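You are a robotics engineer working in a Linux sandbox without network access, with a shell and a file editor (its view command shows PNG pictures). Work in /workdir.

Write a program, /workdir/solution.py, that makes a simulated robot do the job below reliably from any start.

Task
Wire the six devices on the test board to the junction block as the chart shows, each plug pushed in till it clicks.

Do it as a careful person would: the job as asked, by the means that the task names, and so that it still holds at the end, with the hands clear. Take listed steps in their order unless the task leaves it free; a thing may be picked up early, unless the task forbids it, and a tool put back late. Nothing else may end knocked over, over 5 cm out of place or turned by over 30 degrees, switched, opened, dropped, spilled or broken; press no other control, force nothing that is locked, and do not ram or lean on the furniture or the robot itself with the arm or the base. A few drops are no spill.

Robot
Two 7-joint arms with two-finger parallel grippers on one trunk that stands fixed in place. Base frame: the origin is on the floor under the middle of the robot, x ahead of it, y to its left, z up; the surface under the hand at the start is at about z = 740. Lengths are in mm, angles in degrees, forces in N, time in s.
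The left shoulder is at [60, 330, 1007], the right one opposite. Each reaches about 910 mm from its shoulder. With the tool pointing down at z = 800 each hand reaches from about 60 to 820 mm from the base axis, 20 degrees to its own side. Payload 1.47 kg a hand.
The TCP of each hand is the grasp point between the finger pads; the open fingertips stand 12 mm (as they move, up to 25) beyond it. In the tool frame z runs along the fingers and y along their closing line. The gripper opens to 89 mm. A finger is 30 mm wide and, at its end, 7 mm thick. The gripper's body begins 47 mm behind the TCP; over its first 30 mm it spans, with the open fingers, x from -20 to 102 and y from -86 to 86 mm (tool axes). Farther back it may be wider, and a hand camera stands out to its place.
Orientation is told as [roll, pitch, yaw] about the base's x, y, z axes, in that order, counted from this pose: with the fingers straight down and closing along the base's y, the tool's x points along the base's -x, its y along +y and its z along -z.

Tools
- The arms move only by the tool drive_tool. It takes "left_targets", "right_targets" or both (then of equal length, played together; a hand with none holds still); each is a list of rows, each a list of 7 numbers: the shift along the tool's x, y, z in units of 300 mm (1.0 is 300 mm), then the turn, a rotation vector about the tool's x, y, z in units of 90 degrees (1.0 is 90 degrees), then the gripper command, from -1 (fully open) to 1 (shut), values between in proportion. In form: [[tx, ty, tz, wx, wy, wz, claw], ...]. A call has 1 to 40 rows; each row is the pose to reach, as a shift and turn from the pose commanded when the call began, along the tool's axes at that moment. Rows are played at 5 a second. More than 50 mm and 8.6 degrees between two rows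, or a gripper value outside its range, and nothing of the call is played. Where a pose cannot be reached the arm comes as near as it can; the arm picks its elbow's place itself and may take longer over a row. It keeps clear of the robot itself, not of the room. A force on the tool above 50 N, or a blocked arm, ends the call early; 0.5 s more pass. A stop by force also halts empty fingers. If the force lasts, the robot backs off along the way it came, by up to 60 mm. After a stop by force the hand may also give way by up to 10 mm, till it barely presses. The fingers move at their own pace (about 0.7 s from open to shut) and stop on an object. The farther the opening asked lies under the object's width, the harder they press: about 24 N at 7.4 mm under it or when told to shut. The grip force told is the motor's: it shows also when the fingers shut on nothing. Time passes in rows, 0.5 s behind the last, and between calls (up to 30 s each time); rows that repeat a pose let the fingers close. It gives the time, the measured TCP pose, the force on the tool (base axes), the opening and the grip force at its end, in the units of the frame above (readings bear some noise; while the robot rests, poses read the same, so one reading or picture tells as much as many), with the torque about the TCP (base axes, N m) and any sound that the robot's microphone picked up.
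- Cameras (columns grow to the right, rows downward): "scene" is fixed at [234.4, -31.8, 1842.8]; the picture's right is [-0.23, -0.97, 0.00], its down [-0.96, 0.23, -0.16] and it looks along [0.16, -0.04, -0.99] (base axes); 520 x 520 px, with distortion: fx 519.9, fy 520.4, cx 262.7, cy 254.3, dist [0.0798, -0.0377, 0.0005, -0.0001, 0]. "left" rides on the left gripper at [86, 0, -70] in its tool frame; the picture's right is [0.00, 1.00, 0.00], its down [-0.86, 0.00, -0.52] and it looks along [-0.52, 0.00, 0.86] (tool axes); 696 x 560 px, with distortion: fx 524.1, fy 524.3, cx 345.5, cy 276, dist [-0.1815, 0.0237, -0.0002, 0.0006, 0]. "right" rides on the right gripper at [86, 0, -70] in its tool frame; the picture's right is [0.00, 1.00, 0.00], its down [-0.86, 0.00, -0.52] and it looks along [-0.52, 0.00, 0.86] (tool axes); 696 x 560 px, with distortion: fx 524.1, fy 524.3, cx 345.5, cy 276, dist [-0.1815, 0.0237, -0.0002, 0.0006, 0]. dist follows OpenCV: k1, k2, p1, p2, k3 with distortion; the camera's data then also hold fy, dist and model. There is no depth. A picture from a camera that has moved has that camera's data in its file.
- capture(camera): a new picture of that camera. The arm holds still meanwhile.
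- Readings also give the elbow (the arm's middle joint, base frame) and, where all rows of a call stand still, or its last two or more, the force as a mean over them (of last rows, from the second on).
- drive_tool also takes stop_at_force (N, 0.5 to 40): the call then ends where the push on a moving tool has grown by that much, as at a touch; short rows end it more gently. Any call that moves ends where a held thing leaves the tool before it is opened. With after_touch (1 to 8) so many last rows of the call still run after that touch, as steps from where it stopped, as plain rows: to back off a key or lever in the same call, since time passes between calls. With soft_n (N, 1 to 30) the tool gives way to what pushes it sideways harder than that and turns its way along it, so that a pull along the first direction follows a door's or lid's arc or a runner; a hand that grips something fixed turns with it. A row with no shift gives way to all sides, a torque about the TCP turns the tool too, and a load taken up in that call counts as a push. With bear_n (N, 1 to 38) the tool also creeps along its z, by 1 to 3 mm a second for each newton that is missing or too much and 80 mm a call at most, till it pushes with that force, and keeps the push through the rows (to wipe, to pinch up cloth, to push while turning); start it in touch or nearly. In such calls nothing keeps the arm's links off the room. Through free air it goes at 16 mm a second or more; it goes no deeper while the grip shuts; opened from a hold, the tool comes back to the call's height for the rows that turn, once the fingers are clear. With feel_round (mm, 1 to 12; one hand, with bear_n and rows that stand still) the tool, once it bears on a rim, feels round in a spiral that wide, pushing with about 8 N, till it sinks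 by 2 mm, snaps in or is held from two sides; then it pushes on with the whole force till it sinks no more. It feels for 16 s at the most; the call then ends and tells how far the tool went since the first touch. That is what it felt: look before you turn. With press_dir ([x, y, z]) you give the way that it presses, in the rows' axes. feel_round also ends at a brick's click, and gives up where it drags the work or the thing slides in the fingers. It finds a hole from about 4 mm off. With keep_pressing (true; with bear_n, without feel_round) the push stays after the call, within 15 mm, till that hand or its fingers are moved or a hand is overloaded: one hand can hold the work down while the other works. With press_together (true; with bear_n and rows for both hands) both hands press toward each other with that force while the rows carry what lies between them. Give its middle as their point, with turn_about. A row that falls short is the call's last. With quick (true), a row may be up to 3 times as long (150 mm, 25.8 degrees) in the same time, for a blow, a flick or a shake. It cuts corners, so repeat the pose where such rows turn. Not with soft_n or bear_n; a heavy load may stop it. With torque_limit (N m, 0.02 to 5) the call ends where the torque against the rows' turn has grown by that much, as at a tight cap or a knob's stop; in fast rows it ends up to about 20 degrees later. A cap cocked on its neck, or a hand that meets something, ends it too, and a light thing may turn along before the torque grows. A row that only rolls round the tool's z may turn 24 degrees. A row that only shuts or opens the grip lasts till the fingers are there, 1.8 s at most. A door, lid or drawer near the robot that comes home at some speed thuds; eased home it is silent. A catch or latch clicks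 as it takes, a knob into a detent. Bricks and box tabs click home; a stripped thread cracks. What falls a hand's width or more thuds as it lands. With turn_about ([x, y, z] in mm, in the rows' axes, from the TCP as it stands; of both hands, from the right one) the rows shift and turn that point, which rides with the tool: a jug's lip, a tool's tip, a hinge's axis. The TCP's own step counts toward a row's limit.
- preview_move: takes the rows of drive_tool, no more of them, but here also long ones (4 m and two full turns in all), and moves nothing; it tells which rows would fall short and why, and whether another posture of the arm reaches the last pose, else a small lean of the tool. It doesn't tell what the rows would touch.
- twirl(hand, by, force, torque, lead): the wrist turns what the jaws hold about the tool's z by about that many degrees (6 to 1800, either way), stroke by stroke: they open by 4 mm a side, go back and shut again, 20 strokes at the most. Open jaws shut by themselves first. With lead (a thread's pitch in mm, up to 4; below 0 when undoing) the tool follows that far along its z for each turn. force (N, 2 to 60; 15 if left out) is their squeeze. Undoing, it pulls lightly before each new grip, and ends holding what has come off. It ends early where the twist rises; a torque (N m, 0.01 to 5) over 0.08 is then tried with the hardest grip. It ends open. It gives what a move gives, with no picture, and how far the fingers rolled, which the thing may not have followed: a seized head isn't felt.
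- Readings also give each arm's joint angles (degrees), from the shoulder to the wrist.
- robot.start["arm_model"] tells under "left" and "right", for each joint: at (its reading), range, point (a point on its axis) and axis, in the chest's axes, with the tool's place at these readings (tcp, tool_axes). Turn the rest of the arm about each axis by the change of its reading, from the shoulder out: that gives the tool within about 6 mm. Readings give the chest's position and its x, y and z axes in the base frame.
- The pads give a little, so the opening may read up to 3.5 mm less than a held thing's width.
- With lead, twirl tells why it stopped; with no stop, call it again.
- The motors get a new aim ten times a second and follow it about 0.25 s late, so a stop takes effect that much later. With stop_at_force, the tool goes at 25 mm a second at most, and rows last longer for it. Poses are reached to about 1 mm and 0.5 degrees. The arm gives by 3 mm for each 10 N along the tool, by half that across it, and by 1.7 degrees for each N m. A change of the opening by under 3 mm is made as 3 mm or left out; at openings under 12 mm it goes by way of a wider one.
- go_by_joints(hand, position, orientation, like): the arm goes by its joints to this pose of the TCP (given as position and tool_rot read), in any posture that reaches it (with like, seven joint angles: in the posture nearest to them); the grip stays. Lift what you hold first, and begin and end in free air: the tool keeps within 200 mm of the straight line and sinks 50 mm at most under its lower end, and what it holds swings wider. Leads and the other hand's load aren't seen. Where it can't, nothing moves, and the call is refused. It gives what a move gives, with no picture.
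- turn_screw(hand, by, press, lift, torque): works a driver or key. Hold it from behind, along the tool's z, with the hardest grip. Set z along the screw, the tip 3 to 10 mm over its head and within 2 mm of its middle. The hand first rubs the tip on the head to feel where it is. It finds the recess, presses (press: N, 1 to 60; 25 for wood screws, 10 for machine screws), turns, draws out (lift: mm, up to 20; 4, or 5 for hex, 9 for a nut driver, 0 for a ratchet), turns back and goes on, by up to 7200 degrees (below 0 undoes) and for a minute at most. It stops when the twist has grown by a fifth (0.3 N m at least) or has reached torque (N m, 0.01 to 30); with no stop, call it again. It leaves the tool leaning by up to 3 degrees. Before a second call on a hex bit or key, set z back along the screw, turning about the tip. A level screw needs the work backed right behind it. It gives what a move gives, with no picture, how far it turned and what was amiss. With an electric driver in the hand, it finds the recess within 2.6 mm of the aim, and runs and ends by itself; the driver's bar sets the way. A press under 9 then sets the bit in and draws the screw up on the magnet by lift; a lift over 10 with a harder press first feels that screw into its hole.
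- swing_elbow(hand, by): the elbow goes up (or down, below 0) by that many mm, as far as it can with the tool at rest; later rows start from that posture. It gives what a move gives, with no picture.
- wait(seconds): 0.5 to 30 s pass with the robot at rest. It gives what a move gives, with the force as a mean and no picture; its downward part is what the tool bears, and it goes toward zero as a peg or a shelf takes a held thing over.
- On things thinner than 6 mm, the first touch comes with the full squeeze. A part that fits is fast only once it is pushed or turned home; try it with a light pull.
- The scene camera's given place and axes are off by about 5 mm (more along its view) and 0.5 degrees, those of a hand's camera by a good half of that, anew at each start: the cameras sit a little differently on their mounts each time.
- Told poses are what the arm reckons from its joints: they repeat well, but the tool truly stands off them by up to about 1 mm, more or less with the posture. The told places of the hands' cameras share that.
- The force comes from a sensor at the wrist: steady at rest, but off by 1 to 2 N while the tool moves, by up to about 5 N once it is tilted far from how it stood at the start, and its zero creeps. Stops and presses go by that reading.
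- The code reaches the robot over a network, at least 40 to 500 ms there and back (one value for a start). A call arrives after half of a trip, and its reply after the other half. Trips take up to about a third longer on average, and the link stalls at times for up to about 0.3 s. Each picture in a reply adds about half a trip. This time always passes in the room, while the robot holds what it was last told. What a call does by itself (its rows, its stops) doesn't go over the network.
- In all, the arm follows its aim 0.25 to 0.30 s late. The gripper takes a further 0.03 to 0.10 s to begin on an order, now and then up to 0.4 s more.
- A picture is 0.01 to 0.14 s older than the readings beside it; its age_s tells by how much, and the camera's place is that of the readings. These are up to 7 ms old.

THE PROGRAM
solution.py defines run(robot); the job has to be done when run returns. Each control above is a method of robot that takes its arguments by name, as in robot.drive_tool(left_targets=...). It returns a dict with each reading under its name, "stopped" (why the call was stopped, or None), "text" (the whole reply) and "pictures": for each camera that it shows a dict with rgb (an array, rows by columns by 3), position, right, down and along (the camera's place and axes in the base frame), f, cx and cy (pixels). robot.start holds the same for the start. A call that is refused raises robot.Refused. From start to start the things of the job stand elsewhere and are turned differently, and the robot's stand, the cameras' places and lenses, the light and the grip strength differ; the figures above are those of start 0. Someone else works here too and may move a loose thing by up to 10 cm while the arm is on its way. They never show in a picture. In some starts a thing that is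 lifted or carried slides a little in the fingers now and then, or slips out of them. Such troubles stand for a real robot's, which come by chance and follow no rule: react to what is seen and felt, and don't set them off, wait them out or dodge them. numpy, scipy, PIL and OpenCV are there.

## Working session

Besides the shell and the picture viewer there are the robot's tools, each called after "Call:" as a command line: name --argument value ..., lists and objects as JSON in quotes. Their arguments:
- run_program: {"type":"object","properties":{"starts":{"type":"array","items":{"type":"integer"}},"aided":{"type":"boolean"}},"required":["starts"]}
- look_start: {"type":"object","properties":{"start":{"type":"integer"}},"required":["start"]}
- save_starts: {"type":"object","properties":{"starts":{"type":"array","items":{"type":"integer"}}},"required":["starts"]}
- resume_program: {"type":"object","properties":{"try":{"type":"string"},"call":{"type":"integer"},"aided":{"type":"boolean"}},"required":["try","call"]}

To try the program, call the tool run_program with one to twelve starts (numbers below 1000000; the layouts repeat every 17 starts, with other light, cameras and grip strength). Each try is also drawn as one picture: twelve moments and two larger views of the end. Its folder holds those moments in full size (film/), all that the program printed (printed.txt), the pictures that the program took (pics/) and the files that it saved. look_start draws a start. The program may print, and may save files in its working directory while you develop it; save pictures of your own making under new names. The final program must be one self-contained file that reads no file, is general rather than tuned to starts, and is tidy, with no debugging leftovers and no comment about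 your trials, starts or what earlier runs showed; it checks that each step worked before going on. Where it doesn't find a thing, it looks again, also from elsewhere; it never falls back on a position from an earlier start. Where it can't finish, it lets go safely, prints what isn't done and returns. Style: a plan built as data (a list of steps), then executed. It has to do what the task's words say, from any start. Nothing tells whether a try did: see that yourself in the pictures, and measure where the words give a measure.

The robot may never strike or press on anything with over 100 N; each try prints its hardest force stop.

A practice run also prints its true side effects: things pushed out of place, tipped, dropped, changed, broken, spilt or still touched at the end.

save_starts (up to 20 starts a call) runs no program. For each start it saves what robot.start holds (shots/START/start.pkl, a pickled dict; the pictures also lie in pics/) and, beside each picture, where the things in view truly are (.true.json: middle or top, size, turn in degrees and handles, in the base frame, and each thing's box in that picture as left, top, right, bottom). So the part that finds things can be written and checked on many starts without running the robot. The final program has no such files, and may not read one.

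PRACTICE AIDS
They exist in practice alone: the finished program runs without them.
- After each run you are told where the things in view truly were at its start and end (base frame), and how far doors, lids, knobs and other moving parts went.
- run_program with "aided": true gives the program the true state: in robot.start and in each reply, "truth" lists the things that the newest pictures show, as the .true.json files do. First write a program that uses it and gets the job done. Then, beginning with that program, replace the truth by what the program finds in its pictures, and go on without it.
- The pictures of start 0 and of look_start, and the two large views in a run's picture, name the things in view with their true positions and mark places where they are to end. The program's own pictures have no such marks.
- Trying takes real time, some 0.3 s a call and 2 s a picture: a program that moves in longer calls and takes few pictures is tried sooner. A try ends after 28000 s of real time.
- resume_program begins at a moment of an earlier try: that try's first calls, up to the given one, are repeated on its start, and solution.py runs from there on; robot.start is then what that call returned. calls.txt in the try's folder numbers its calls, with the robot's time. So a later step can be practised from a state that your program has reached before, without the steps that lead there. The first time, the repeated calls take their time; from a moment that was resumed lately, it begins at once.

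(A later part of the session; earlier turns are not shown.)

Call:
run_program --starts '[103,104,105,106,107,108,109,110,111,112]'

```text
start 103: the program ran to its end; ended at 892 s after 464 calls; force stops 0; side effects: none; picture: runs/033_start103/film.png
truly, at the start (base frame, mm): yellow lead middle [379.0, 338.0, 743.0]; yellow plug middle [322.0, 459.0, 747.0], turned 17.0 degrees; yellow plug middle [362.0, 471.0, 747.0], turned -164.0 degrees; grey lead middle [296.0, -19.0, 743.0]; grey plug middle [294.0, 115.0, 747.0], turned 172.0 degrees; grey plug middle [335.0, 109.0, 747.0], turned 170.0 degrees; grey lead middle [317.0, -315.0, 743.0]; grey plug middle [300.0, -182.0, 747.0], turned 178.0 degrees; grey plug middle [342.0, -183.0, 747.0], turned 177.0 degrees; yellow lead middle [449.0, 339.0, 745.0]; yellow plug middle [452.0, 433.0, 747.0], turned 40.0 degrees; yellow plug middle [485.0, 458.0, 747.0], turned -143.0 degrees; grey lead middle [381.0, -81.0, 744.0]; grey plug middle [373.0, 27.0, 747.0], turned 146.0 degrees; grey plug middle [408.0, 4.0, 747.0], turned -33.0 degrees; grey lead middle [430.0, -298.0, 743.0]
truly, at the end (base frame, mm): yellow lead middle [558.0, 173.0, 866.0]; yellow plug middle [510.0, 290.0, 809.0], turned 41.0 degrees; yellow plug middle [518.0, 51.0, 795.0], turned -25.0 degrees; grey lead middle [574.0, 160.0, 825.0]; grey plug middle [510.0, 151.0, 810.0], turned 39.0 degrees; grey plug middle [518.0, 85.0, 795.0], turned -89.0 degrees; grey lead middle [552.0, -173.0, 879.0]; grey plug middle [518.0, -51.0, 795.0], turned 81.0 degrees; grey plug middle [510.0, -290.0, 799.0], turned -29.0 degrees; yellow lead middle [495.0, -42.0, 802.0]; yellow plug middle [510.0, -150.0,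 802.0], turned 163.0 degrees; yellow plug middle [517.0, 17.0, 795.0], turned 14.0 degrees; grey lead middle [562.0, -141.0, 839.0]; grey plug middle [518.0, -85.0, 795.0], turned -1.0 degrees; grey plug middle [509.0, -214.0, 799.0], turned -34.0 degrees; grey lead middle [566.0, 110.0, 878.0]
wire the tag scanner: the grey plug is not where it should be
All six devices are wired.

start 104: the program ran to its end; ended at 850 s after 474 calls; force stops 0; side effects: none; picture: runs/033_start104/film.png
truly, at the start (base frame, mm): yellow lead middle [383.0, 189.0, 743.0]; yellow plug middle [389.0, 323.0, 747.0], turned 163.0 degrees; yellow plug middle [430.0, 314.0, 747.0], turned 168.0 degrees; grey lead middle [291.0, -202.0, 741.0]; grey plug middle [320.0, -70.0, 747.0], turned -22.0 degrees; grey plug middle [359.0, -86.0, 747.0], turned -22.0 degrees; grey lead middle [368.0, -491.0, 743.0]; grey plug middle [338.0, -361.0, 747.0], turned -176.0 degrees; grey plug middle [380.0, -358.0, 747.0], turned -177.0 degrees; yellow lead middle [385.0, 47.0, 743.0]; yellow plug middle [429.0, 173.0, 747.0], turned 158.0 degrees; yellow plug middle [464.0, 155.0, 747.0], turned 151.0 degrees; grey lead middle [382.0, -166.0, 743.0]; grey plug middle [418.0, -37.0, 747.0], turned 155.0 degrees; grey plug middle [456.0, -54.0, 747.0], turned 153.0 degrees; grey lead middle [430.0, -515.0, 743.0]
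truly, at the end (base frame, mm): yellow lead middle [611.0, 22.0, 870.0]; yellow plug middle [560.0, 140.0, 809.0], turned 19.0 degrees; yellow plug middle [568.0, -99.0, 795.0], turned -78.0 degrees; grey lead middle [571.0, -54.0, 838.0]; grey plug middle [568.0, -167.0, 795.0], turned 35.0 degrees; grey plug middle [559.0, 65.0, 805.0], turned -96.0 degrees; grey lead middle [617.0, -325.0, 849.0]; grey plug middle [568.0, -201.0, 796.0], turned 23.0 degrees; grey plug middle [560.0, -440.0, 799.0], turned -21.0 degrees; yellow lead middle [621.0, -226.0, 876.0]; yellow plug middle [568.0, -133.0, 795.0], turned 82.0 degrees; yellow plug middle [560.0, -300.0, 802.0], turned -42.0 degrees; grey lead middle [634.0, -24.0, 813.0]; grey plug middle [568.0, -65.0, 795.0], turned 11.0 degrees; grey plug middle [560.0, 0.0, 809.0], turned -134.0 degrees; grey lead middle [636.0, -307.0, 856.0]
wire the signal lamp: the right hand did not arrive (stopped in row 5 (right hand): the held thing left the tool; the commanded pose is now the measured one)
wire the light barrier: the grey plug is not where it should be
All six devices are wired.

start 105: the program ran to its end; ended at 928 s after 474 calls; force stops 0; side effects: none; picture: runs/033_start105/film.png
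truly, at the start (base frame, mm): yellow lead middle [298.0, 178.0, 742.0]; yellow plug middle [333.0, 307.0, 747.0], turned -25.0 degrees; yellow plug middle [371.0, 290.0, 747.0], turned -25.0 degrees; grey lead middle [354.0, -113.0, 744.0]; grey plug middle [346.0, 16.0, 747.0], turned -11.0 degrees; grey plug middle [388.0, 21.0, 748.0], turned -174.0 degrees; grey lead middle [326.0, -375.0, 743.0]; grey plug middle [355.0, -243.0, 747.0], turned 158.0 degrees; grey plug middle [394.0, -259.0, 747.0], turned 157.0 degrees; yellow lead middle [472.0, 319.0, 743.0]; yellow plug middle [542.0, 396.0, 747.0], turned -12.0 degrees; yellow plug middle [583.0, 388.0, 747.0], turned 167.0 degrees; grey lead middle [388.0, 10.0, 743.0]; grey plug middle [406.0, 142.0, 747.0], turned 163.0 degrees; grey plug middle [446.0, 131.0, 747.0], turned 163.0 degrees; grey lead middle [481.0, -301.0, 743.0]
truly, at the end (base frame, mm): yellow lead middle [611.0, 175.0, 867.0]; yellow plug middle [559.0, 290.0, 809.0], turned 45.0 degrees; yellow plug middle [568.0, 51.0, 795.0], turned -28.0 degrees; grey lead middle [607.0, 104.0, 876.0]; grey plug middle [559.0, 215.0, 805.0], turned 38.0 degrees; grey plug middle [568.0, -17.0, 795.0], turned -30.0 degrees; grey lead middle [558.0, -206.0, 804.0]; grey plug middle [568.0, -51.0, 795.0], turned 26.0 degrees; grey plug middle [559.0, -289.0, 799.0], turned -38.0 degrees; yellow lead middle [541.0, -71.0, 799.0]; yellow plug middle [567.0, 17.0, 795.0], turned 28.0 degrees; yellow plug middle [560.0, -150.0, 801.0], turned 136.0 degrees; grey lead middle [638.0, 141.0, 847.0]; grey plug middle [560.0, 150.0, 809.0], turned 16.0 degrees; grey plug middle [567.0, 85.0, 795.0], turned -30.0 degrees; grey lead middle [634.0, -159.0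, 857.0]
wire the tag scanner: the fingers did not come down on the table
wire the tag scanner: the fingers did not come down on the table
All six devices are wired.

start 106: the program ran to its end; ended at 1231 s after 600 calls; force stops 0; side effects: none; picture: runs/033_start106/film.png
truly, at the start (base frame, mm): yellow lead middle [441.0, 249.0, 743.0]; yellow plug middle [398.0, 376.0, 747.0], turned 10.0 degrees; yellow plug middle [440.0, 383.0, 747.0], turned -171.0 degrees; grey lead middle [457.0, -12.0, 743.0]; grey plug middle [371.0, 91.0, 747.0], turned -149.0 degrees; grey plug middle [407.0, 113.0, 747.0], turned -150.0 degrees; grey lead middle [430.0, -320.0, 746.0]; grey plug middle [388.0, -194.0, 747.0], turned -161.0 degrees; grey plug middle [412.0, -190.0, 748.0], turned -156.0 degrees; yellow lead middle [540.0, 374.0, 743.0]; yellow plug middle [597.0, 475.0, 747.0], turned -13.0 degrees; yellow plug middle [638.0, 465.0, 747.0], turned 166.0 degrees; grey lead middle [511.0, -58.0, 745.0]; grey plug middle [501.0, 66.0, 747.0], turned -179.0 degrees; grey plug middle [543.0, 66.0, 747.0], turned 180.0 degrees; grey lead middle [461.0, -291.0, 745.0]
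truly, at the end (base frame, mm): yellow lead middle [668.0, 225.0, 857.0]; yellow plug middle [610.0, 340.0, 809.0], turned 40.0 degrees; yellow plug middle [619.0, 101.0, 795.0], turned -62.0 degrees; grey lead middle [680.0, 207.0, 849.0]; grey plug middle [610.0, 200.0, 809.0], turned 20.0 degrees; grey plug middle [618.0, 135.0, 795.0], turned -144.0 degrees; grey lead middle [685.0, -112.0, 855.0]; grey plug middle [617.0, -35.0, 795.0], turned 31.0 degrees; grey plug middle [610.0, -165.0, 799.0], turned -38.0 degrees; yellow lead middle [685.0, -4.0, 860.0]; yellow plug middle [618.0, 67.0, 795.0], turned 8.0 degrees; yellow plug middle [610.0, -100.0, 801.0], turned 161.0 degrees; grey lead middle [638.0, 163.0, 877.0]; grey plug middle [610.0, 266.0, 805.0], turned 42.0 degrees; grey plug middle [618.0, 33.0, 795.0], turned -25.0 degrees; grey lead middle [664.0, -119.0, 843.0]
wire the signal lamp: the fingers did not come down on the table
wire the signal lamp: the plug has moved in the fingers
wire the signal lamp: the right hand did not arrive (stopped in row 5 (right hand): the held thing left the tool; the commanded pose is now the measured one)
wire the tag scanner: the fingers did not close on a plug
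wire the tag scanner: the fingers did not close on a plug
wire the tag scanner: the fingers did not close on a plug
All six devices are wired.

start 107: the program ran to its end; ended at 789 s after 413 calls; force stops 0; side effects: none; picture: runs/033_start107/film.png
truly, at the start (base frame, mm): yellow lead middle [393.0, 139.0, 743.0]; yellow plug middle [325.0, 255.0, 747.0], turned 22.0 degrees; yellow plug middle [365.0, 270.0, 747.0], turned -159.0 degrees; grey lead middle [379.0, -128.0, 743.0]; grey plug middle [344.0, 1.0, 747.0], turned -174.0 degrees; grey plug middle [386.0, 6.0, 747.0], turned -175.0 degrees; grey lead middle [321.0, -420.0, 743.0]; grey plug middle [331.0, -286.0, 747.0], turned 166.0 degrees; grey plug middle [372.0, -296.0, 747.0], turned 166.0 degrees; yellow lead middle [509.0, 146.0, 750.0]; yellow plug middle [459.0, 256.0, 747.0], turned -147.0 degrees; yellow plug middle [494.0, 280.0, 748.0], turned -142.0 degrees; grey lead middle [451.0, -180.0, 745.0]; grey plug middle [443.0, -67.0, 747.0], turned -173.0 degrees; grey plug middle [485.0, -62.0, 747.0], turned -173.0 degrees; grey lead middle [411.0, -404.0, 743.0]
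truly, at the end (base frame, mm): yellow lead middle [610.0, 74.0, 876.0]; yellow plug middle [560.0, 190.0, 809.0], turned 41.0 degrees; yellow plug middle [568.0, -49.0, 795.0], turned -33.0 degrees; grey lead middle [640.0, 29.0, 825.0]; grey plug middle [568.0, -15.0, 795.0], turned 11.0 degrees; grey plug middle [560.0, 50.0, 809.0], turned -109.0 degrees; grey lead middle [611.0, -273.0, 861.0]; grey plug middle [568.0, -151.0, 795.0], turned 76.0 degrees; grey plug middle [560.0, -390.0, 799.0], turned -32.0 degrees; yellow lead middle [614.0, -207.0, 883.0]; yellow plug middle [559.0, -250.0, 801.0], turned -34.0 degrees; yellow plug middle [568.0, -83.0, 795.0], turned 175.0 degrees; grey lead middle [588.0, 24.0, 869.0]; grey plug middle [560.0, 115.0, 805.0], turned 38.0 degrees; grey plug middle [567.0, -117.0, 795.0], turned 28.0 degrees; grey lead middle [631.0, -263.0, 872.0]
All six devices are wired.

start 108: the program ran to its end; ended at 1732 s after 901 calls; force stops 0; side effects: none; picture: runs/033_start108/film.png
truly, at the start (base frame, mm): yellow lead middle [251.0, 175.0, 743.0]; yellow plug middle [272.0, 307.0, 747.0], turned -19.0 degrees; yellow plug middle [312.0, 294.0, 747.0], turned -19.0 degrees; grey lead middle [324.0, -135.0, 743.0]; grey plug middle [286.0, -7.0, 747.0], turned -172.0 degrees; grey plug middle [327.0, -1.0, 747.0], turned -174.0 degrees; grey lead middle [346.0, -336.0, 743.0]; grey plug middle [290.0, -215.0, 747.0], turned -164.0 degrees; grey plug middle [330.0, -203.0, 747.0], turned -165.0 degrees; yellow lead middle [424.0, 237.0, 743.0]; yellow plug middle [404.0, 345.0, 747.0], turned 32.0 degrees; yellow plug middle [405.0, 371.0, 747.0], turned 51.0 degrees; grey lead middle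 [404.0, -80.0, 743.0]; grey plug middle [406.0, 51.0, 747.0], turned 177.0 degrees; grey plug middle [447.0, 49.0, 747.0], turned -1.0 degrees; grey lead middle [420.0, -320.0, 744.0]
truly, at the end (base frame, mm): yellow lead middle [532.0, 195.0, 822.0]; yellow plug middle [510.0, 290.0, 809.0], turned 44.0 degrees; yellow plug middle [519.0, 51.0, 796.0], turned -58.0 degrees; grey lead middle [587.0, -158.0, 854.0]; grey plug middle [518.0, -85.0, 795.0], turned 27.0 degrees; grey plug middle [510.0, -215.0, 799.0], turned -25.0 degrees; grey lead middle [590.0, 118.0, 869.0]; grey plug middle [509.0, 150.0, 810.0], turned 71.0 degrees; grey plug middle [518.0, 85.0, 795.0], turned -16.0 degrees; yellow lead middle [487.0, -90.0, 796.0]; yellow plug middle [518.0, 17.0, 795.0], turned -94.0 degrees; yellow plug middle [510.0, -150.0, 802.0], turned 135.0 degrees; grey lead middle [532.0, 116.0, 839.0]; grey plug middle [518.0, -17.0, 795.0], turned 161.0 degrees; grey plug middle [510.0, 215.0, 805.0], turned -23.0 degrees; grey lead middle [524.0, -174.0, 835.0]
wire the gate switch: the plug did not click into the port 3
wire the tag scanner: the grey plug is not where it should be
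wire the tag scanner: the fingers do not get round the plug in the port 1
wire the tag scanner: the plug did not click into the tag scanner
wire the tag scanner: the fingers did not close on a plug
wire the tag scanner: the left hand did not arrive (stopped in row 5 (left hand): the held thing left the tool; the commanded pose is now the measured one)
wire the tag scanner: the left hand did not arrive (stopped in row 7 (left hand): the held thing left the tool; the commanded pose is now the measured one)
wire the light barrier: the plug has moved in the fingers
wire the light barrier: the left hand did not arrive (stopped in row 8 (left hand): the held thing left the tool; the commanded pose is now the measured one)
wire the light barrier: the plug has moved in the fingers
All six devices are wired.

start 109: the program ran to its end; ended at 891 s after 450 calls; force stops 0; side effects: none; picture: runs/033_start109/film.png
truly, at the start (base frame, mm): yellow lead middle [260.0, 183.0, 727.0]; yellow plug middle [318.0, 301.0, 747.0], turned -38.0 degrees; yellow plug middle [351.0, 275.0, 747.0], turned -39.0 degrees; grey lead middle [286.0, -241.0, 740.0]; grey plug middle [316.0, -110.0, 747.0], turned -22.0 degrees; grey plug middle [354.0, -126.0, 747.0], turned -22.0 degrees; grey lead middle [341.0, -485.0, 743.0]; grey plug middle [338.0, -351.0, 747.0], turned 172.0 degrees; grey plug middle [379.0, -357.0, 747.0], turned 171.0 degrees; yellow lead middle [471.0, 63.0, 743.0]; yellow plug middle [415.0, 172.0, 747.0], turned 38.0 degrees; yellow plug middle [448.0, 197.0, 747.0], turned -143.0 degrees; grey lead middle [429.0, -189.0, 743.0]; grey plug middle [440.0, -55.0, 747.0], turned 166.0 degrees; grey plug middle [481.0, -65.0, 747.0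], turned 164.0 degrees; grey lead middle [482.0, -527.0, 743.0]
truly, at the end (base frame, mm): yellow lead middle [625.0, -224.0, 869.0]; yellow plug middle [568.0, -133.0, 795.0], turned 58.0 degrees; yellow plug middle [560.0, -300.0, 801.0], turned 14.0 degrees; grey lead middle [611.0, -46.0, 870.0]; grey plug middle [560.0, 65.0, 805.0], turned 44.0 degrees; grey plug middle [568.0, -167.0, 795.0], turned -26.0 degrees; grey lead middle [616.0, -322.0, 811.0]; grey plug middle [559.0, -439.0, 800.0], turned 112.0 degrees; grey plug middle [568.0, -201.0, 796.0], turned -30.0 degrees; yellow lead middle [622.0, 22.0, 850.0]; yellow plug middle [559.0, 139.0, 810.0], turned 25.0 degrees; yellow plug middle [568.0, -99.0, 795.0], turned -17.0 degrees; grey lead middle [644.0, -11.0, 834.0]; grey plug middle [568.0, -65.0, 795.0], turned 14.0 degrees; grey plug middle [560.0, 0.0, 809.0], turned -14.0 degrees; grey lead middle [631.0, -303.0, 834.0]
wire the signal lamp: the grey plug is not where it should be
All six devices are wired.

start 110: the program ran to its end; ended at 887 s after 465 calls; force stops 0; side effects: none; picture: runs/033_start110/film.png
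truly, at the start (base frame, mm): yellow lead middle [328.0, 125.0, 743.0]; yellow plug middle [298.0, 255.0, 747.0], turned 5.0 degrees; grey lead middle [319.0, -161.0, 743.0]; grey plug middle [283.0, -32.0, 747.0], turned -173.0 degrees; grey plug middle [324.0, -27.0, 747.0], turned -175.0 degrees; grey lead middle [293.0, -456.0, 743.0]; grey plug middle [295.0, -322.0, 747.0], turned 170.0 degrees; grey plug middle [336.0, -329.0, 747.0], turned 169.0 degrees; yellow lead middle [432.0, 24.0, 743.0]; yellow plug middle [393.0, 138.0, 747.0], turned 33.0 degrees; yellow plug middle [428.0, 160.0, 747.0], turned -149.0 degrees; grey lead middle [383.0, -255.0, 743.0]; grey plug middle [400.0, -120.0, 747.0], turned 154.0 degrees; grey plug middle [437.0, -138.0, 747.0], turned 133.0 degrees; grey lead middle [386.0, -518.0, 743.0]; grey plug middle [403.0, -385.0, 747.0], turned 163.0 degrees
truly, at the end (base frame, mm): yellow lead middle [560.0, 22.0, 854.0]; yellow plug middle [518.0, -98.0, 795.0], turned 71.0 degrees; yellow plug middle [510.0, 139.0, 810.0], turned 31.0 degrees; grey lead middle [582.0, -17.0, 814.0]; grey plug middle [518.0, -65.0, 795.0], turned 12.0 degrees; grey plug middle [509.0, 1.0, 809.0], turned -116.0 degrees; grey lead middle [583.0, -311.0, 865.0]; grey plug middle [518.0, -235.0, 796.0], turned 28.0 degrees; grey plug middle [510.0, -365.0, 799.0], turned -39.0 degrees; yellow lead middle [509.0, -237.0, 829.0]; yellow plug middle [518.0, -133.0, 796.0], turned -4.0 degrees; yellow plug middle [510.0, -300.0, 802.0], turned -43.0 degrees; grey lead middle [505.0, -12.0, 815.0]; grey plug middle [510.0, 65.0, 805.0], turned 25.0 degrees; grey plug middle [518.0, -167.0, 795.0], turned -29.0 degrees; grey lead middle [520.0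, -345.0, 819.0]
wire the signal lamp: the grey plug is not where it should be
All six devices are wired.

start 111: the program ran to its end; ended at 931 s after 490 calls; force stops 0; side effects: none; picture: runs/033_start111/film.png
truly, at the start (base frame, mm): yellow lead middle [544.0, 290.0, 743.0]; yellow plug middle [470.0, 402.0, 747.0], turned 25.0 degrees; yellow plug middle [509.0, 419.0, 747.0], turned -156.0 degrees; grey lead middle [450.0, -150.0, 743.0]; grey plug middle [435.0, -17.0, 747.0], turned 177.0 degrees; grey plug middle [477.0, -19.0, 747.0], turned 175.0 degrees; grey lead middle [479.0, -419.0, 743.0]; grey plug middle [429.0, -295.0, 747.0], turned -167.0 degrees; grey plug middle [469.0, -285.0, 747.0], turned -168.0 degrees; yellow lead middle [573.0, 120.0, 743.0]; yellow plug middle [529.0, 229.0, 747.0], turned 39.0 degrees; yellow plug middle [562.0, 255.0, 747.0], turned 34.0 degrees; grey lead middle [579.0, -131.0, 743.0]; grey plug middle [554.0, -11.0, 747.0], turned -157.0 degrees; grey plug middle [568.0, 7.0, 748.0], turned 168.0 degrees; grey lead middle [577.0, -395.0, 743.0]
truly, at the end (base frame, mm): yellow lead middle [720.0, 117.0, 822.0]; yellow plug middle [668.0, 1.0, 795.0], turned 30.0 degrees; yellow plug middle [660.0, 240.0, 809.0], turned -136.0 degrees; grey lead middle [731.0, -208.0, 867.0]; grey plug middle [668.0, -135.0, 795.0], turned 29.0 degrees; grey plug middle [658.0, -264.0, 803.0], turned -18.0 degrees; grey lead middle [677.0, -243.0, 824.0]; grey plug middle [668.0, -101.0, 795.0], turned 87.0 degrees; grey plug middle [660.0, -340.0, 799.0], turned -40.0 degrees; yellow lead middle [720.0, -104.0, 873.0]; yellow plug middle [667.0, -33.0, 795.0], turned 30.0 degrees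; yellow plug middle [660.0, -200.0, 801.0], turned 162.0 degrees; grey lead middle [689.0, 56.0, 885.0]; grey plug middle [660.0, 165.0, 805.0], turned 27.0 degrees; grey plug middle [668.0, -67.0, 795.0], turned -145.0 degrees; grey lead middle [741.0, 78.0, 852.0]
wire the signal lamp: the grey plug is not where it should be
wire the light barrier: the left hand did not arrive (stopped in row 5 (left hand): the held thing left the tool; the commanded pose is now the measured one)
All six devices are wired.

start 112: the program ran to its end; ended at 939 s after 486 calls; force stops 0; side effects: none; picture: runs/033_start112/film.png
truly, at the start (base frame, mm): yellow lead middle [390.0, 229.0, 743.0]; yellow plug middle [364.0, 361.0, 747.0], turned 4.0 degrees; yellow plug middle [406.0, 363.0, 747.0], turned -178.0 degrees; grey lead middle [299.0, -146.0, 743.0]; grey plug middle [294.0, -12.0, 747.0], turned 173.0 degrees; grey plug middle [335.0, -17.0, 747.0], turned 171.0 degrees; grey lead middle [271.0, -458.0, 743.0]; grey plug middle [284.0, -324.0, 747.0], turned 165.0 degrees; grey plug middle [324.0, -334.0, 747.0], turned 165.0 degrees; yellow lead middle [432.0, 228.0, 744.0]; yellow plug middle [472.0, 356.0, 747.0], turned -26.0 degrees; yellow plug middle [511.0, 337.0, 747.0], turned -26.0 degrees; grey lead middle [400.0, -142.0, 743.0]; grey plug middle [400.0, -7.0, 747.0], turned 171.0 degrees; grey plug middle [442.0, -14.0, 747.0], turned 169.0 degrees; grey lead middle [424.0, -408.0, 743.0]
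truly, at the end (base frame, mm): yellow lead middle [504.0, -228.0, 814.0]; yellow plug middle [511.0, -250.0, 801.0], turned -25.0 degrees; yellow plug middle [518.0, -83.0, 795.0], turned -155.0 degrees; grey lead middle [557.0, 9.0, 866.0]; grey plug middle [510.0, 116.0, 806.0], turned 26.0 degrees; grey plug middle [517.0, -117.0, 796.0], turned -26.0 degrees; grey lead middle [557.0, -276.0, 874.0]; grey plug middle [518.0, -152.0, 796.0], turned 84.0 degrees; grey plug middle [510.0, -390.0, 799.0], turned -40.0 degrees; yellow lead middle [573.0, 69.0, 816.0]; yellow plug middle [518.0, -49.0, 795.0], turned 34.0 degrees; yellow plug middle [510.0, 190.0, 810.0], turned -74.0 degrees; grey lead middle [589.0, 30.0, 824.0]; grey plug middle [518.0, -15.0, 795.0], turned 23.0 degrees; grey plug middle [510.0, 50.0, 809.0], turned -120.0 degrees; grey lead middle [584.0, -258.0, 824.0]
wire the vacuum switch: the right hand did not arrive (stopped in row 6 (right hand): the held thing left the tool; the commanded pose is now the measured one)
All six devices are wired.
```

```bash
cd /workdir && cat t75.py | head -50; echo ------; cat t76.py | head -70; ls runs/033_start111 | head; ls runs/033_start111/pics | tail -8
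```

```text
from t43 import *
import sol,sys
from multiprocessing import Pool
def one(run):
    L=[]; sol.log=lambda *a: L.append(a[1:])
    ps=[pic_json(f) for f in pics(run)[:12]]; k=0
    while (b:=find_board(View(ps[k]))) is None: k+=1
    out={}
    try:
        for side,sl in (('right',slice(k+1,k+5)),('left',slice(k+5,k+9))):
            m,b=fit_mount(ps[sl],b); out[side]=(m,b.origin,b.yaw)
    except Trouble as e: print(run,e)
    return run,out,L
runs=[f'023_start{s}' for s in range(50,60)]+[f'026_start{s}' for s in range(60,70)]+[f'028_start{s}' for s in range(70,80)]+[f'032_start{s}' for s in range(93,103)]
with Pool(3) as p: R=p.map(one,runs)
pickle.dump({r:o for r,o,_ in R},open('tmp/newcal.pk','wb'))
a=np.array([l for _,_,L in R for l in L]); print(np.percentile(a,[0,5,50,95,100],axis=0).T)
for r,o,L in R:
    if min(l[0] for l in L)<20 or max(l[1] for l in L)>.7: print(r,L,[(m.round(1).tolist(),b.round(1).tolist()) for m,b,_ in o.values()])
------
from t43 import *
import sol,ast,re
from multiprocessing import Pool
C=pickle.load(open('tmp/newcal.pk','rb'))
def cp(run,n):
    p=pickle.load(open(f'{run}c{n}.pkl','rb')); p['rgb']=cv2.imread(f'{run}c{n}.png')[...,::-1]; return p
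def one(job):
    kind,s=job; rows=[]; L=[]; sol.log=lambda *a: L.append(a) if a[0]=='STAND' else None
    if kind=='032':
        run=f'032_start{s}'; P=pics(run)[-4:]
        for side,(m,o,y) in C[run].items():
            b=Board(o,y); vs=[View(pic_json(f),m) for f in P if side in f]; names=[n for n in SOCKETS if (SOCKETS[n][1]>0)==(side=='left')]
            for n in names: rows.append((s,n,(s,n)==(93,'gate switch'),[[round(float(ring_score(v,b.socket(n),r)),2) for v in vs] for r in (2,6)]))
            risen_plugs(vs,b,[n for n in names if (s,n)!=(93,'gate switch')])
    else:
        run=f'runs/031_start{s}/'; caps=[l.split() for l in open(run+'log.txt') if ' capture ' in l]
        b=find_board(View(cp(run,[c for c in caps if c[1].startswith('find_board')][-1][0])))
        ck=[c for c in caps if c[1].startswith('check_plugs')][:4]
        seated=[ast.literal_eval(re.search(r'\[.*?\]',l).group()) for l in open(run+'printed.txt') if l.startswith('seated')][0]
        for side in ('right','left'):
            m,b=fit_mount([cp(run,c[0]) for c in caps if c[1].startswith('calibrate') and c[3]==side][-4:],b)
            vs=[View(cp(run,c[0]),m) for c in ck if c[3]==side]; names=[n for n in SOCKETS if (SOCKETS[n][1]>0)==(side=='left')]
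            for n in names: rows.append((s,n,n not in seated,[[round(float(ring_score(v,b.socket(n),r)),2) for v in vs] for r in (2,6)]))
            risen_plugs(vs,b,[n for n in names if n in seated])
    return rows,[(s,*x) for l in L for x in l[1]]
with Pool(3) as p: R=p.map(one,[('032',s) for s in range(93,103)]+[('031',s) for s in (86,87,88,89,90,92)])
rows=[r for x,_ in R for r in x]; st=[r for _,x in R for r in x]
print('occupied',sorted([(max(r[3][1]),r[0],r[1]) for r in rows if not r[2]],reverse=True)[:6])
print('empty',sorted([(max(r[3][1]),r[0],r[1],r[3]) for r in rows if r[2]])[:6])
print('032 stand',sorted([(r[4],r[3],r[0],r[1],r[2]) for r in st if r[0]>=93],reverse=True)[:6])
print('031 stand',[(r[4],r[3]) for r in sorted(st,key=lambda r:-r[4]) if r[0]<93][:20])
print('032 low fit',sorted([(r[3],r[0],r[1]) for r in st if r[0]>=93])[:6])
calls.txt
film
film.png
pics
printed.txt
solution.py
534_left.json
534_left.png
538_right.json
538_right.png
541_left.json
541_left.png
544_right.json
544_right.png
```

View /workdir/runs/033_start111/film.png

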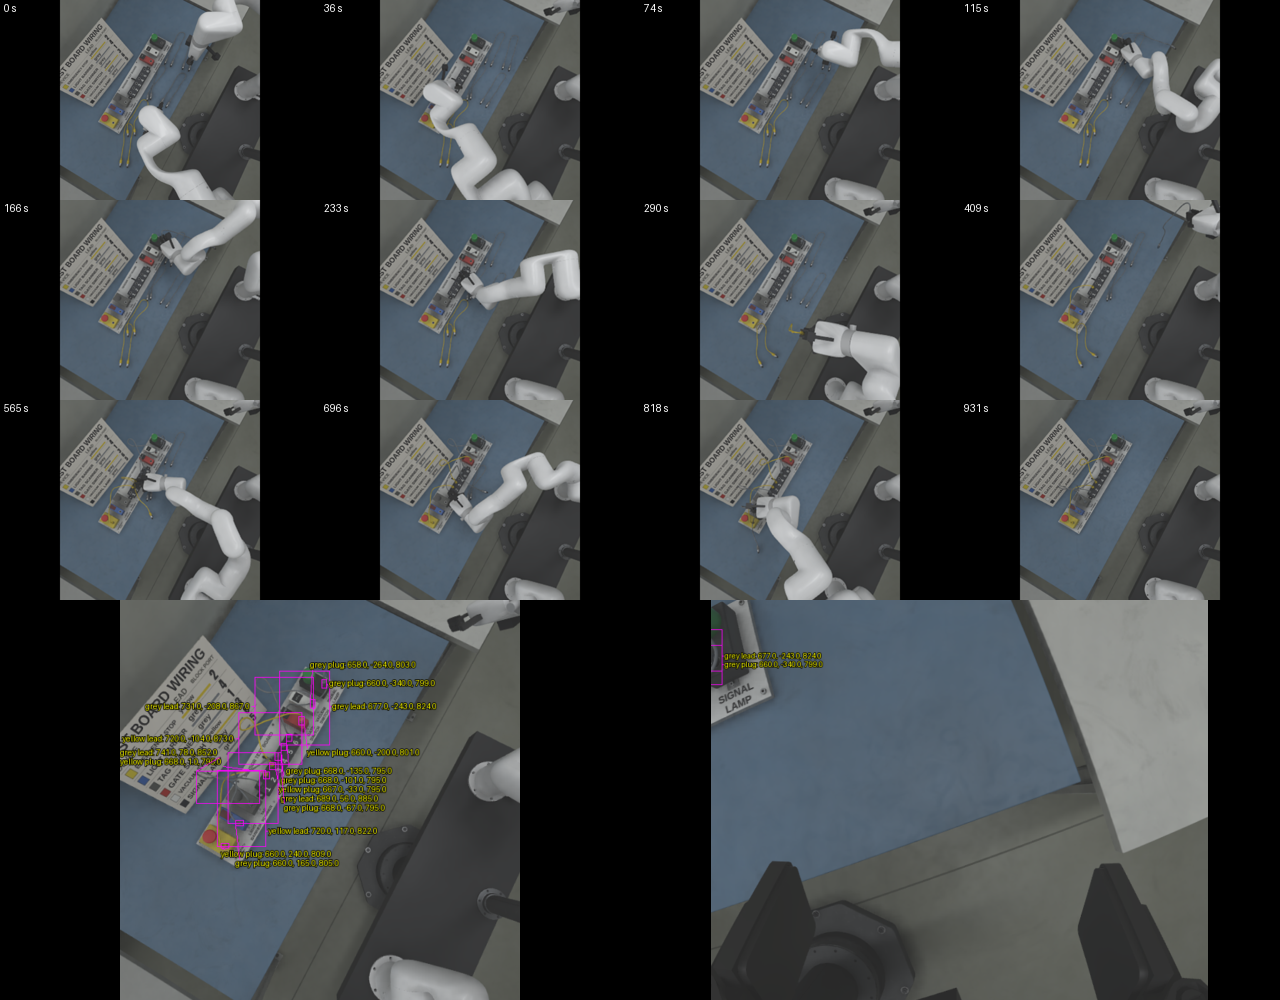

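```bash
cd /workdir && cat src/22_standing.py; grep -n "def check_plugs" -A48 src/50_job.py
```

```text
# ---------------------------------------------------------------- plugs in their sockets

def standing_fit(view, mouth, shifts):
    """For each shift of its top, how well a plug that stands in a socket fits a picture, by its sides and shoulder."""
    colours = np.log(cv2.GaussianBlur(view.rgb.astype(np.float32), (0, 0), 0.6) + 10.0)
    facing = azimuth_of(view.place - mouth)

    def seen(rings, turns):
        points = np.array([height * UP + radius * level(facing + turn) for height, radius in rings for turn in turns])
        shares = np.minimum(0.25 + points[:, 2:] / 42.0, 1.0) * [1.0, 1.0, 0.0] + UP
        return view.sample(mouth + points + shares * shifts[:, None], colours)

    outline = np.array([*((height, PLUG_RADIUS) for height in np.linspace(4.0, 29.0, 6)), (37.0, 4.0), (40.0, 3.4)])
    flanks, front = (-90.0, 90.0), np.linspace(-70.0, 70.0, 9)
    sides = np.linalg.norm(seen(outline + [0.0, 1.0], flanks) - seen(outline - [0.0, 1.0], flanks), axis=-1)
    shoulder = np.mean(seen([(32.0, 7.0)], front) - seen([(30.0, PLUG_RADIUS)], front), axis=-1)
    return (np.tanh(sides / 0.3).mean(axis=1) + np.tanh(shoulder / 0.15).mean(axis=1)) / 2


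def risen_plugs(views, board, sockets):
    """The sockets whose plugs stand too high, and how far the tops of those plugs lean.

    Views from two sides tell a rise from a lean; a shift that the lower plugs share is the camera's own error.
    """
    if not sockets:
        return {}
    leans = np.arange(-7.5, 7.6, 0.75)
    shifts = np.array(list(product(leans, leans, np.arange(-4.0, 10.1, 0.5))))
    fits = {socket: np.mean([standing_fit(view, board.socket(socket), shifts) for view in views], axis=0)
            - 0.005 * np.linalg.norm(shifts[:, :2], axis=1) for socket in sockets}
    tops = np.array([shifts[fit.argmax()] for fit in fits.values()])
    shifts -= np.median(tops[tops[:, 2] <= np.median(tops[:, 2])], axis=0)
    high, home = shifts[:, 2] >= 3.0, shifts[:, 2] <= 1.5
    log("STAND", [(socket, shifts[fit.argmax()].round(1).tolist(), round(float(fit.max()), 2), round(float(fit[high].max(initial=0.0) - fit[home].max()), 2)) for socket, fit in fits.items()])
    return {socket: shifts[fit.argmax()] * [1.0, 1.0, 0.0] for socket, fit in fits.items()
            if fit[high].max(initial=0.0) > max(fit[home].max() + 0.08, 0.48)}
389:    def check_plugs(self):
390-        """Look at each half of the board from two sides, for sockets that have lost their plugs and for risen plugs."""
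391-        if self.all_well:
392-            return
393-        views = {hand: [] for hand in self.hands}
394-        for (ahead, left, azimuth), hand in product(((-40.0, 227.0, -55.0), (-57.0, 90.0, 35.0)), self.hands):
395-            target = self.board.to_base([ahead, hand.outward * left, 55.0])
396-            self.bring(hand, looking_at(target, 360.0, hand.outward * azimuth, 55.0))
397-            views[hand].append(hand.look())
398-        self.risen = {}
399-        for hand in self.hands:
400-            sockets = [socket for socket in self.seated if self.hand_at(socket) is hand]
401-            for socket, view in product(sockets, views[hand]):
402-                if find_ring(view, hand.board.socket(socket), 6.0, least_response=0.86) is not None:
403-                    log("EMPTY", socket)
404-                    self.seated.pop(socket, None)
405-            self.risen.update(risen_plugs(views[hand], hand.board, self.seated.keys() & sockets))
406-        self.all_well = len(self.seated) == len(SOCKETS) and not self.risen
407-
408-    def push_risen_plugs(self):
409-        while self.risen:
410-            socket, lean = self.risen.popitem()
411-            hand = self.hand_at(socket)
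412-            *_, seat, back, away = way_in(hand, socket)
413-            self.bring(hand, away, back, seat)
414-            push_again(hand, socket, lean)
415-
416-
417-# ---------------------------------------------------------------- the plan
418-
419-# After so many troubles, more tries would only tangle the leads.
420-MOST_TROUBLES = 15
421-
422-
423-@dataclass
424-class Step:
425-    """An action of the job; it is tried again after a trouble, and without a vital one the work cannot go on."""
426-    title: str
427-    action: Callable
428-    arguments: tuple = ()
429-    tries: int = 3
430-    vital: bool = False
431-
432-
433-def make_plan(job):
434-    """The steps of the job; the later checks and the second round of wiring do only what is still needed.
435-
436-    The devices come in an order that keeps the loops of wired leads off the sockets that are still open.
437-    """
```

```bash
cd /workdir && sed -n 1,400p src/50_job.py | awk '/def check_plugs/{exit} {print}'
```

```text
# ---------------------------------------------------------------- the work

@dataclass
class LooseEnd:
    """The second plug of a lead: the socket of the first, how it lies or should lie, and the tries left at it."""
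    anchor: str
    plug: Plug
    tries: int = 3


class Job:
    """The state of the work, and the actions that a plan is made of."""

    def __init__(self, robot):
        self.hands = [Hand(robot, side) for side in ("left", "right")]
        self.board = self.table = self.loose_end = None
        self.links = {}
        self.seated, self.risen, self.all_well = {}, {}, False
        self.tried_plugs, self.tried_lays, self.missed_takes = [], [], []
        self.lookouts = cycle((-1.0, -200.0, 200.0, 1.0, -120.0, 120.0))
        self.troubles, self.rescues_left = 0, 2

    def hand_on(self, side):
        return self.hands[0 if side > 0.0 else 1]

    def hand_at(self, socket):
        return self.hand_on(SOCKETS[socket][1])

    def other(self, hand):
        return self.hand_on(-hand.outward)

    def bring(self, hand, pose, *ahead):
        """Bring an empty hand to a pose in free air, with the other hand out of its way."""
        self.other(hand).park()
        hand.rise()
        hand.swing_to(pose.at_height(max(pose.place[2], TRAVEL_Z)), pose, *ahead)
        if pose.place[2] < TRAVEL_Z or hand.opening < FULL_OPENING:
            hand.move(pose, opening=FULL_OPENING, settle=0 if hand.opening == FULL_OPENING else 3)

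    def make_ready(self, hand, way):
        """Have a hand at work, in a posture for a way."""
        if hand.parked or not self.other(hand).parked:
            self.bring(hand, *way)
        else:
            hand.prepare(*way)

    def park(self):
        for hand in self.hands:
            hand.park()

    def let_go(self):
        """After a trouble, lay down what is held and raise the hands."""
        for hand in self.hands:
            if hand.holds:
                with suppress(Trouble):
                    hand.rise()
                    inward = self.board.from_base(hand.place)[1] - hand.outward * 50.0
                    along_table = Plug(self.board.to_base([-190.0, inward, PLUG_RADIUS]), hand.outward * -90.0, "")
                    near = self.loose_end.plug if self.loose_end else along_table
                    self.lay_down(Grip(hand), self.free_place(hand, near))
            if hand.opening == 0.0:
                hand.grip(BODY.opening)
            with suppress(Trouble):
                hand.rise()

    # ------------------------------------------------------------ getting to know the place

    def find_board(self):
        for y in islice(self.lookouts, 3):
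            hand = self.hand_on(y)
            self.bring(hand, looking_at(np.array([560.0, y, TABLE_Z]), 420.0))
            if board := find_board(hand.look()):
                self.board = board
                return
        raise Trouble("the junction block is not in view")

    def calibrate(self, hand):
        """Look at the sockets from several sides, to learn how the camera sits on its mount."""
        poses = [looking_at(self.board.to_base([0.0, hand.outward * left, 45.0]), distance,
                            hand.outward * azimuth, tilt)
                 for left, distance, azimuth, tilt in ((60, 240, -65, 20), (160, 240, 65, 20),
                                                       (220, 230, 20, 31), (110, 210, 20, 60))]
        self.bring(hand, *poses)
        pictures = [hand.picture()]
        for pose in poses[1:]:
            hand.move(pose)
            pictures.append(hand.picture())
        try:
            hand.mount_error, hand.board = fit_mount(pictures, self.board)
        except Trouble:
            self.find_board()
            raise
        self.board, self.table = hand.board, TableMap(hand.board)

    def read_chart(self):
        foot, facing, hand = self.board.to_base([PLATE_BACK + 70.0, 0.0, 0.0]), 0.0, self.hands[0]
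        for distance in (460.0, 460.0, 520.0, 420.0):
            self.bring(hand, looking_at(foot + 20.0 * UP, distance, facing / 2, 68.0))
            view = hand.look()
            with suppress(Trouble):
                foot, facing = find_chart(view, self.board)
                self.links = {link.device: link for link in read_chart(view, foot, facing)}
                return
            hand = self.hand_on(foot[1])
        raise Trouble("the chart cannot be read")

    def survey(self):
        """Map the table in front of the board, beginning on the side of the hand that is at work."""
        side = -1.0 if self.hands[0].parked else 1.0
        for ahead, left in ((-170, 420), (-200, 140), (-200, -140), (-170, -420)):
            hand = self.hand_on(side * left)
            self.bring(hand, looking_at(self.board.to_base([ahead, side * left, 0.0]), 440.0, 0.0, 20.0))
            self.table.update(hand.look())

    # ------------------------------------------------------------ picking up

    def look_for(self, hand, plug, ahead):
        """Find a plug where it lay or was laid, and see it from close by."""
        rivals = self.table.plugs if self.loose_end else []
        others = [other for other in rivals if other is not plug and other.colour == plug.colour]
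        close = True
        for turn in (40.0, -40.0, 0.0, 0.0):
            for looker in (hand, self.other(hand)):
                pose = (Grip(looker).close_look(plug) if close else
                        looking_at(plug.middle, 400.0, looker.heading(plug.middle) + looker.outward * turn, 20.0))
                if looker.reaches([pose]):
                    break
            self.bring(looker, pose, *(ahead if looker is hand and hand.reaches([pose, *ahead]) else ()))
            seen = [other for other in self.table.update(looker.look()) if other.colour == plug.colour]
            found = identify(plug, seen, others)
            log("FOUND", close, found and ((found.middle - plug.middle).round()[:2], round(wrap(found.azimuth - plug.azimuth)), 'crowd', round(self.table.crowding(found, BODY, ~self.table.bare), 2), 'hits', Grip(hand).hits(found)))
            if found and close and np.linalg.norm(found.middle - plug.middle) < 60.0:
                return found
            plug, close = found or plug, found is not None
        self.loose_end = None
        raise Trouble(f"the {plug.colour} plug is not where it should be")

    def free_place(self, hand, plug):
        """A place near a plug where it would lie free for a hand to pick up.

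        A cable can be drawn or swung round, but not pushed, so the plug keeps away from where its cable comes from.
        """
        if self.loose_end:
            root, farthest = np.append(self.board.socket(self.loose_end.anchor)[:2], PLUG_Z), SLACK_DISTANCE
        else:
            root, farthest = plug.middle - TAIL_DISTANCE * level(plug.azimuth), 2 * TAIL_DISTANCE
        grip, choices, clearance = Grip(hand), [], self.table.clearance(self.table.bare)
        for distance, direction, turn in product(np.arange(TAIL_DISTANCE, farthest, 10.0), np.arange(0.0, 360.0, 3.0),
                                                 (0.0, -25.0, 25.0)):
            place = Plug(root + distance * level(direction), wrap(direction + turn), plug.colour)
            if self.board.from_base(place.middle)[0] < PLATE_FRONT:
                room = self.table.lookup(clearance, place.middle + np.outer([-35.0, 0.0, 25.0], level(place.azimuth)))
                effort = 0.05 * place.gap_to(plug) + 0.25 * abs(turn) + hand.stretch(place.middle)
                choices.append((effort - min(*room, 40.0), place))
        places = [place for _, place in sorted(choices, key=lambda choice: choice[0])
                  if not grip.hits(place, 28.0) and abs(grip.pose(place).azimuth - hand.heading(place.middle)) < 165.0]
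        if not places:
            raise Trouble("there is no free place on the table")
        return next((place for place in places if hand.reaches(grip.way(place), least_ease=14.0)), places[0])

    def misses(self, grip, plug):
        """How often such a grip has failed at a plug."""
        return sum((old.part, old.height) == (grip.part, grip.height) and plug.overlaps(old_plug)
                   for old, old_plug in self.missed_takes)

    def lift(self, grip, plug, height, ahead):
        try:
            self.make_ready(grip.hand, grip.way(plug) + ahead)
            take(grip, plug, height)
        except Trouble:
            self.missed_takes.append((grip, plug))
            raise
        self.table.forget(plug)

    def lay_down(self, grip, place):
        if self.loose_end:
            self.loose_end.plug = place
        set_down(grip, place)

    def shift(self, hand, plug):
        """Take a plug by any grip that fits, above the cables round it, and lay it where it is handy."""
        place, bulky = self.free_place(hand, plug), self.table.bulky()

        def cost(grip):
            return (self.table.crowding(plug, grip.part, bulky) + 0.03 * (grip.part != BODY)
                    + 0.3 * self.misses(grip, plug) + 0.002 * grip.hand.stretch(plug.middle))

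        grips = [Grip(mover, part, tilt, turn, CABLE_THICKNESS) for mover, part, tilt, turn
                 in product((hand, self.other(hand)), (BODY, NOSE, BOOT), (0.0, 20.0), (180.0, 0.0))]
        for grip in sorted(grips, key=cost):
            way = grip.way(plug) + grip.way(place)
            if not grip.hits(plug) and abs(way[0].azimuth - way[-1].azimuth) < 180.0 and grip.hand.reaches(way):
                log("SHIFT", grip.hand.side, plug.middle[:2], round(plug.azimuth), place.middle[:2], round(place.azimuth), grip.part.along, grip.tilt, grip.turn, [round(float(cost(g)), 2) for g in grips[:12:4]])
                self.lift(grip, plug, 50.0, grip.way(place))
                self.lay_down(grip, place)
                return place
        raise Trouble(f"the {plug.colour} plug cannot be reached")

    def draw_out(self, colour):
        """Lift a loose lead by its cable and drag it along the table, to bring its plugs into the open."""
        for stretch, side, turn in product(self.table.cable_stretches(colour), (1.0, -1.0), (180.0, 0.0)):
            left = np.clip(self.board.from_base(stretch.middle)[1], -150.0, 150.0)
            hand = self.hand_on(side * left)
            grip = Grip(hand, CABLE, 0.0, turn)
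            way, place = way_along(grip, stretch, left)
            way.insert(0, grip.pose(stretch).at_height(HANGING_Z))
            if not (self.misses(grip, stretch) or grip.hits(stretch)) and hand.reaches(grip.way(stretch) + way):
                log("DRAW", hand.side, stretch.middle[:2], stretch.azimuth, place.middle[:2])
                self.lift(grip, stretch, 50.0, way)
                hand.move(*way, speed=120.0, ramp=SWING_ROWS)
                set_down(grip, place)
                return
        raise Trouble(f"no loose {colour} lead is in view")

    def rescue_overhanging(self):
        """Draw back a lead whose plugs hang over the table's edge, before another lead can sweep it off."""
        loose = Counter(link.colour for link in self.links.values() if link.sockets.isdisjoint(self.seated))
        for colour, leads in loose.items():
            if self.rescues_left and self.table.overhangs(colour, leads):
                self.rescues_left -= 1
                self.draw_out(colour)
                self.survey()

    def pass_over(self, hand, colour):
        """Lift the held lead clear and lay it out on the table, with its free end toward the other hand."""
        grip = Grip(hand)
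        way, place = way_along(grip, Plug(hand.place, hand.outward * 90.0, colour), hand.outward * 30.0)
        way[0].tilt = CAMERA_LEAN
        hand.move(way_up(hand, hand.place), speed=150.0, ramp=SWING_ROWS)
        hand.prepare(*way, grip.pose(place))
        hand.move(*way, speed=120.0, ramp=SWING_ROWS)
        set_down(grip, place)

    def awkwardness(self, grip, plug):
        """Zero where the gripper is free to take a plug; more the more is in its way."""
        return self.table.crowding(plug, BODY, ~self.table.bare) + 0.3 * grip.hits(plug)

    def pick_up(self, hand, plug, ahead):
        """Take a plug for plugging in; where it lies awkwardly, shift it first."""
        grip = Grip(hand)
        for _ in range(4):
            plug = self.look_for(hand, plug, grip.way(plug) + ahead)
            if self.loose_end:
                self.loose_end.plug = plug
            if self.awkwardness(grip, plug) < 0.03 and not self.misses(grip, plug) and hand.reaches(grip.way(plug)):
                self.lift(grip, plug, 100.0, ahead)
                return
            plug = self.shift(hand, plug)
        if self.loose_end:
            self.loose_end.tries = 0
        raise Trouble(f"the {plug.colour} plug does not lie free")

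    # ------------------------------------------------------------ the first end of a lead

    def lays(self, link, hand, bare):
        """For each socket of a link that the hand serves, the lay with the most room for the tail, and its cost."""
        clearance = self.table.clearance(bare)

        def cost(lay):
            spots = np.array([lay.on_table(distance, turn)
                              for distance, turn in product((185.0, 220.0, 255.0, 290.0), (-12.0, -4.0, 6.0))])
            room = np.minimum(self.table.lookup(clearance, spots), 45.0)
            repeats = sum(np.linalg.norm(old.tail.middle - lay.tail.middle) < 50.0 for old in self.tried_lays)
            toward_edge = abs(lay.direction - self.board.yaw) - 122.0
            return 15.0 * repeats + 0.2 * toward_edge + 8.0 * Grip(hand).hits(lay.tail, 5.0) - 1.2 * room.mean()

        for socket in (link.port, link.device) if hand.outward == link.side else (link.port,):
            lay = min((Lay(hand, link.colour, socket, self.board.yaw + hand.outward * turn)
                       for turn in range(122, 147, 4)), key=cost)
            yield cost(lay), lay

    def plug_cost(self, link, hand, plug):
        """How ill a plug suits a link and a hand.

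        The lead's bend should curl to the side where the tail is laid, and that should be the device's side.
        """
        partner = min((other for other in self.table.plugs if other is not plug), key=plug.gap_to, default=plug)
        curl = (partner.middle - plug.middle) @ level(plug.azimuth - 90.0)
        crossing = 15.0 + 60.0 * sum(old.hand is hand for old in self.tried_lays)
        return (150.0 * min(self.awkwardness(Grip(hand), plug), 0.5) + 20.0 * (curl * hand.outward < 0.0)
                + crossing * (hand.outward != link.side)
                - 0.08 * link.side * self.board.from_base(plug.middle)[1]
                + 30.0 * sum(plug.overlaps(old) for old in self.tried_plugs))

    def strain(self, link, plug, lay):
        """A cost for the arms' coming near their limits with both ends of a lead."""
        second, (socket,) = self.hand_on(link.side), link.sockets - {lay.socket}
        eases = (lay.hand.arm.best_posture(Grip(lay.hand).way(plug) + lay.way_from(plug.middle))[1],
                 second.arm.best_posture(Grip(second).way(lay.tail) + way_in(second, socket))[1])
        return 3.0 * np.clip(12.0 - np.array(eases), 0.0, 30.0).sum()

    def loose_plugs(self, colour):
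        """The plugs of a colour on the table, but for those that have failed twice."""
        return [plug for plug in self.table.plugs
                if plug.colour == colour and sum(plug.overlaps(old) for old in self.tried_plugs) < 2]

    def choose_beginning(self, link):
        """The plug to begin a link with, and its lay."""
        choices = []
        for plug in self.loose_plugs(link.colour):
            bare = self.table.bare_without(plug)
            choices += [(cost + self.plug_cost(link, hand, plug), plug, lay)
                        for hand in self.hands for cost, lay in self.lays(link, hand, bare)]
        least, best = np.inf, None
        for cost, plug, lay in sorted(choices, key=lambda choice: choice[0]):
            if cost < least and (cost := cost + self.strain(link, plug, lay)) < least:
                least, best = cost, (plug, lay)
        if best is None:
            raise Trouble(f"no {link.colour} plug lies ready")
        log("CHOOSE", link, best[1].hand.side, best[0].middle[:2], best[1].socket, best[1].tail.middle[:2], round(best[1].direction), round(least), len(self.table.plugs))
        return best

    def lay_and_plug_in(self, lay):
        """Lift the held lead clear of all others, lay its tail down and push the held plug in."""
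        hand = lay.hand
        self.tried_lays.append(lay)
        up, *ahead = lay.way_from(hand.place)
        over, above, landed, *down = lay.way_down()
        hand.move(up, speed=150.0, ramp=SWING_ROWS)
        hand.prepare(*ahead)
        hand.move(over, speed=150.0, ramp=SWING_ROWS)
        hand.move(above, speed=80.0)
        hand.move(landed, speed=25.0, settle=3)
        hand.move(*down, speed=110.0)
        plug_in(hand, lay.socket)
        self.seated[lay.socket] = hand
        self.loose_end = LooseEnd(lay.socket, lay.tail)
        back_off(hand, lay.socket)

    def begin(self, link):
        self.survey()
        self.rescue_overhanging()
        if not self.loose_plugs(link.colour):
            self.draw_out(link.colour)
            self.survey()
        plug, lay = self.choose_beginning(link)
        self.tried_plugs.append(plug)
        self.pick_up(lay.hand, plug, lay.way_from(plug.middle))
        self.lay_and_plug_in(lay)

    def begin_again(self, link, socket, tail):
        """Draw a lead's first plug out again, to lay its tail anew; on the other side, if it got caught on this one."""
        hand = self.seated[socket]
        self.survey()
        if tail:
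            self.table.forget(tail)
        _, lay = min(self.lays(link, hand, self.table.bare), key=lambda choice: choice[0])
        log("AGAIN", link, lay.socket, lay.tail.middle[:2], round(lay.direction))
        *_, seat, back, away = way_in(hand, socket)
        self.bring(hand, away, back, seat, *lay.way_from(seat.place))
        unplug(hand, socket)
        del self.seated[socket]
        if tail and hand.outward != link.side:
            self.pass_over(hand, link.colour)
            self.begin(link)
        else:
            self.lay_and_plug_in(lay)

    # ------------------------------------------------------------ whole links

    def finish(self, link):
        hand, (socket,) = self.hand_on(link.side), link.sockets - self.seated.keys()
        self.loose_end.tries -= 1
        self.pick_up(hand, self.loose_end.plug, way_in(hand, socket))
        plug_in(hand, socket)
        self.seated[socket] = hand
        self.loose_end, self.tried_plugs, self.tried_lays, self.missed_takes = None, [], [], []
        back_off(hand, socket)

    def wire(self, device):
        """Do what is still to do to join a device to its port."""
        link = self.links[device]
        seated = link.sockets & self.seated.keys()
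        if seated == link.sockets:
            return
        own_end = self.loose_end if self.loose_end and self.loose_end.anchor in seated else None
        if own_end is None or own_end.tries == 0:
            self.loose_end = None
            if seated:
                self.begin_again(link, *seated, own_end and own_end.plug)
            else:
                self.begin(link)
        self.finish(link)

    # ------------------------------------------------------------ the wired board
```

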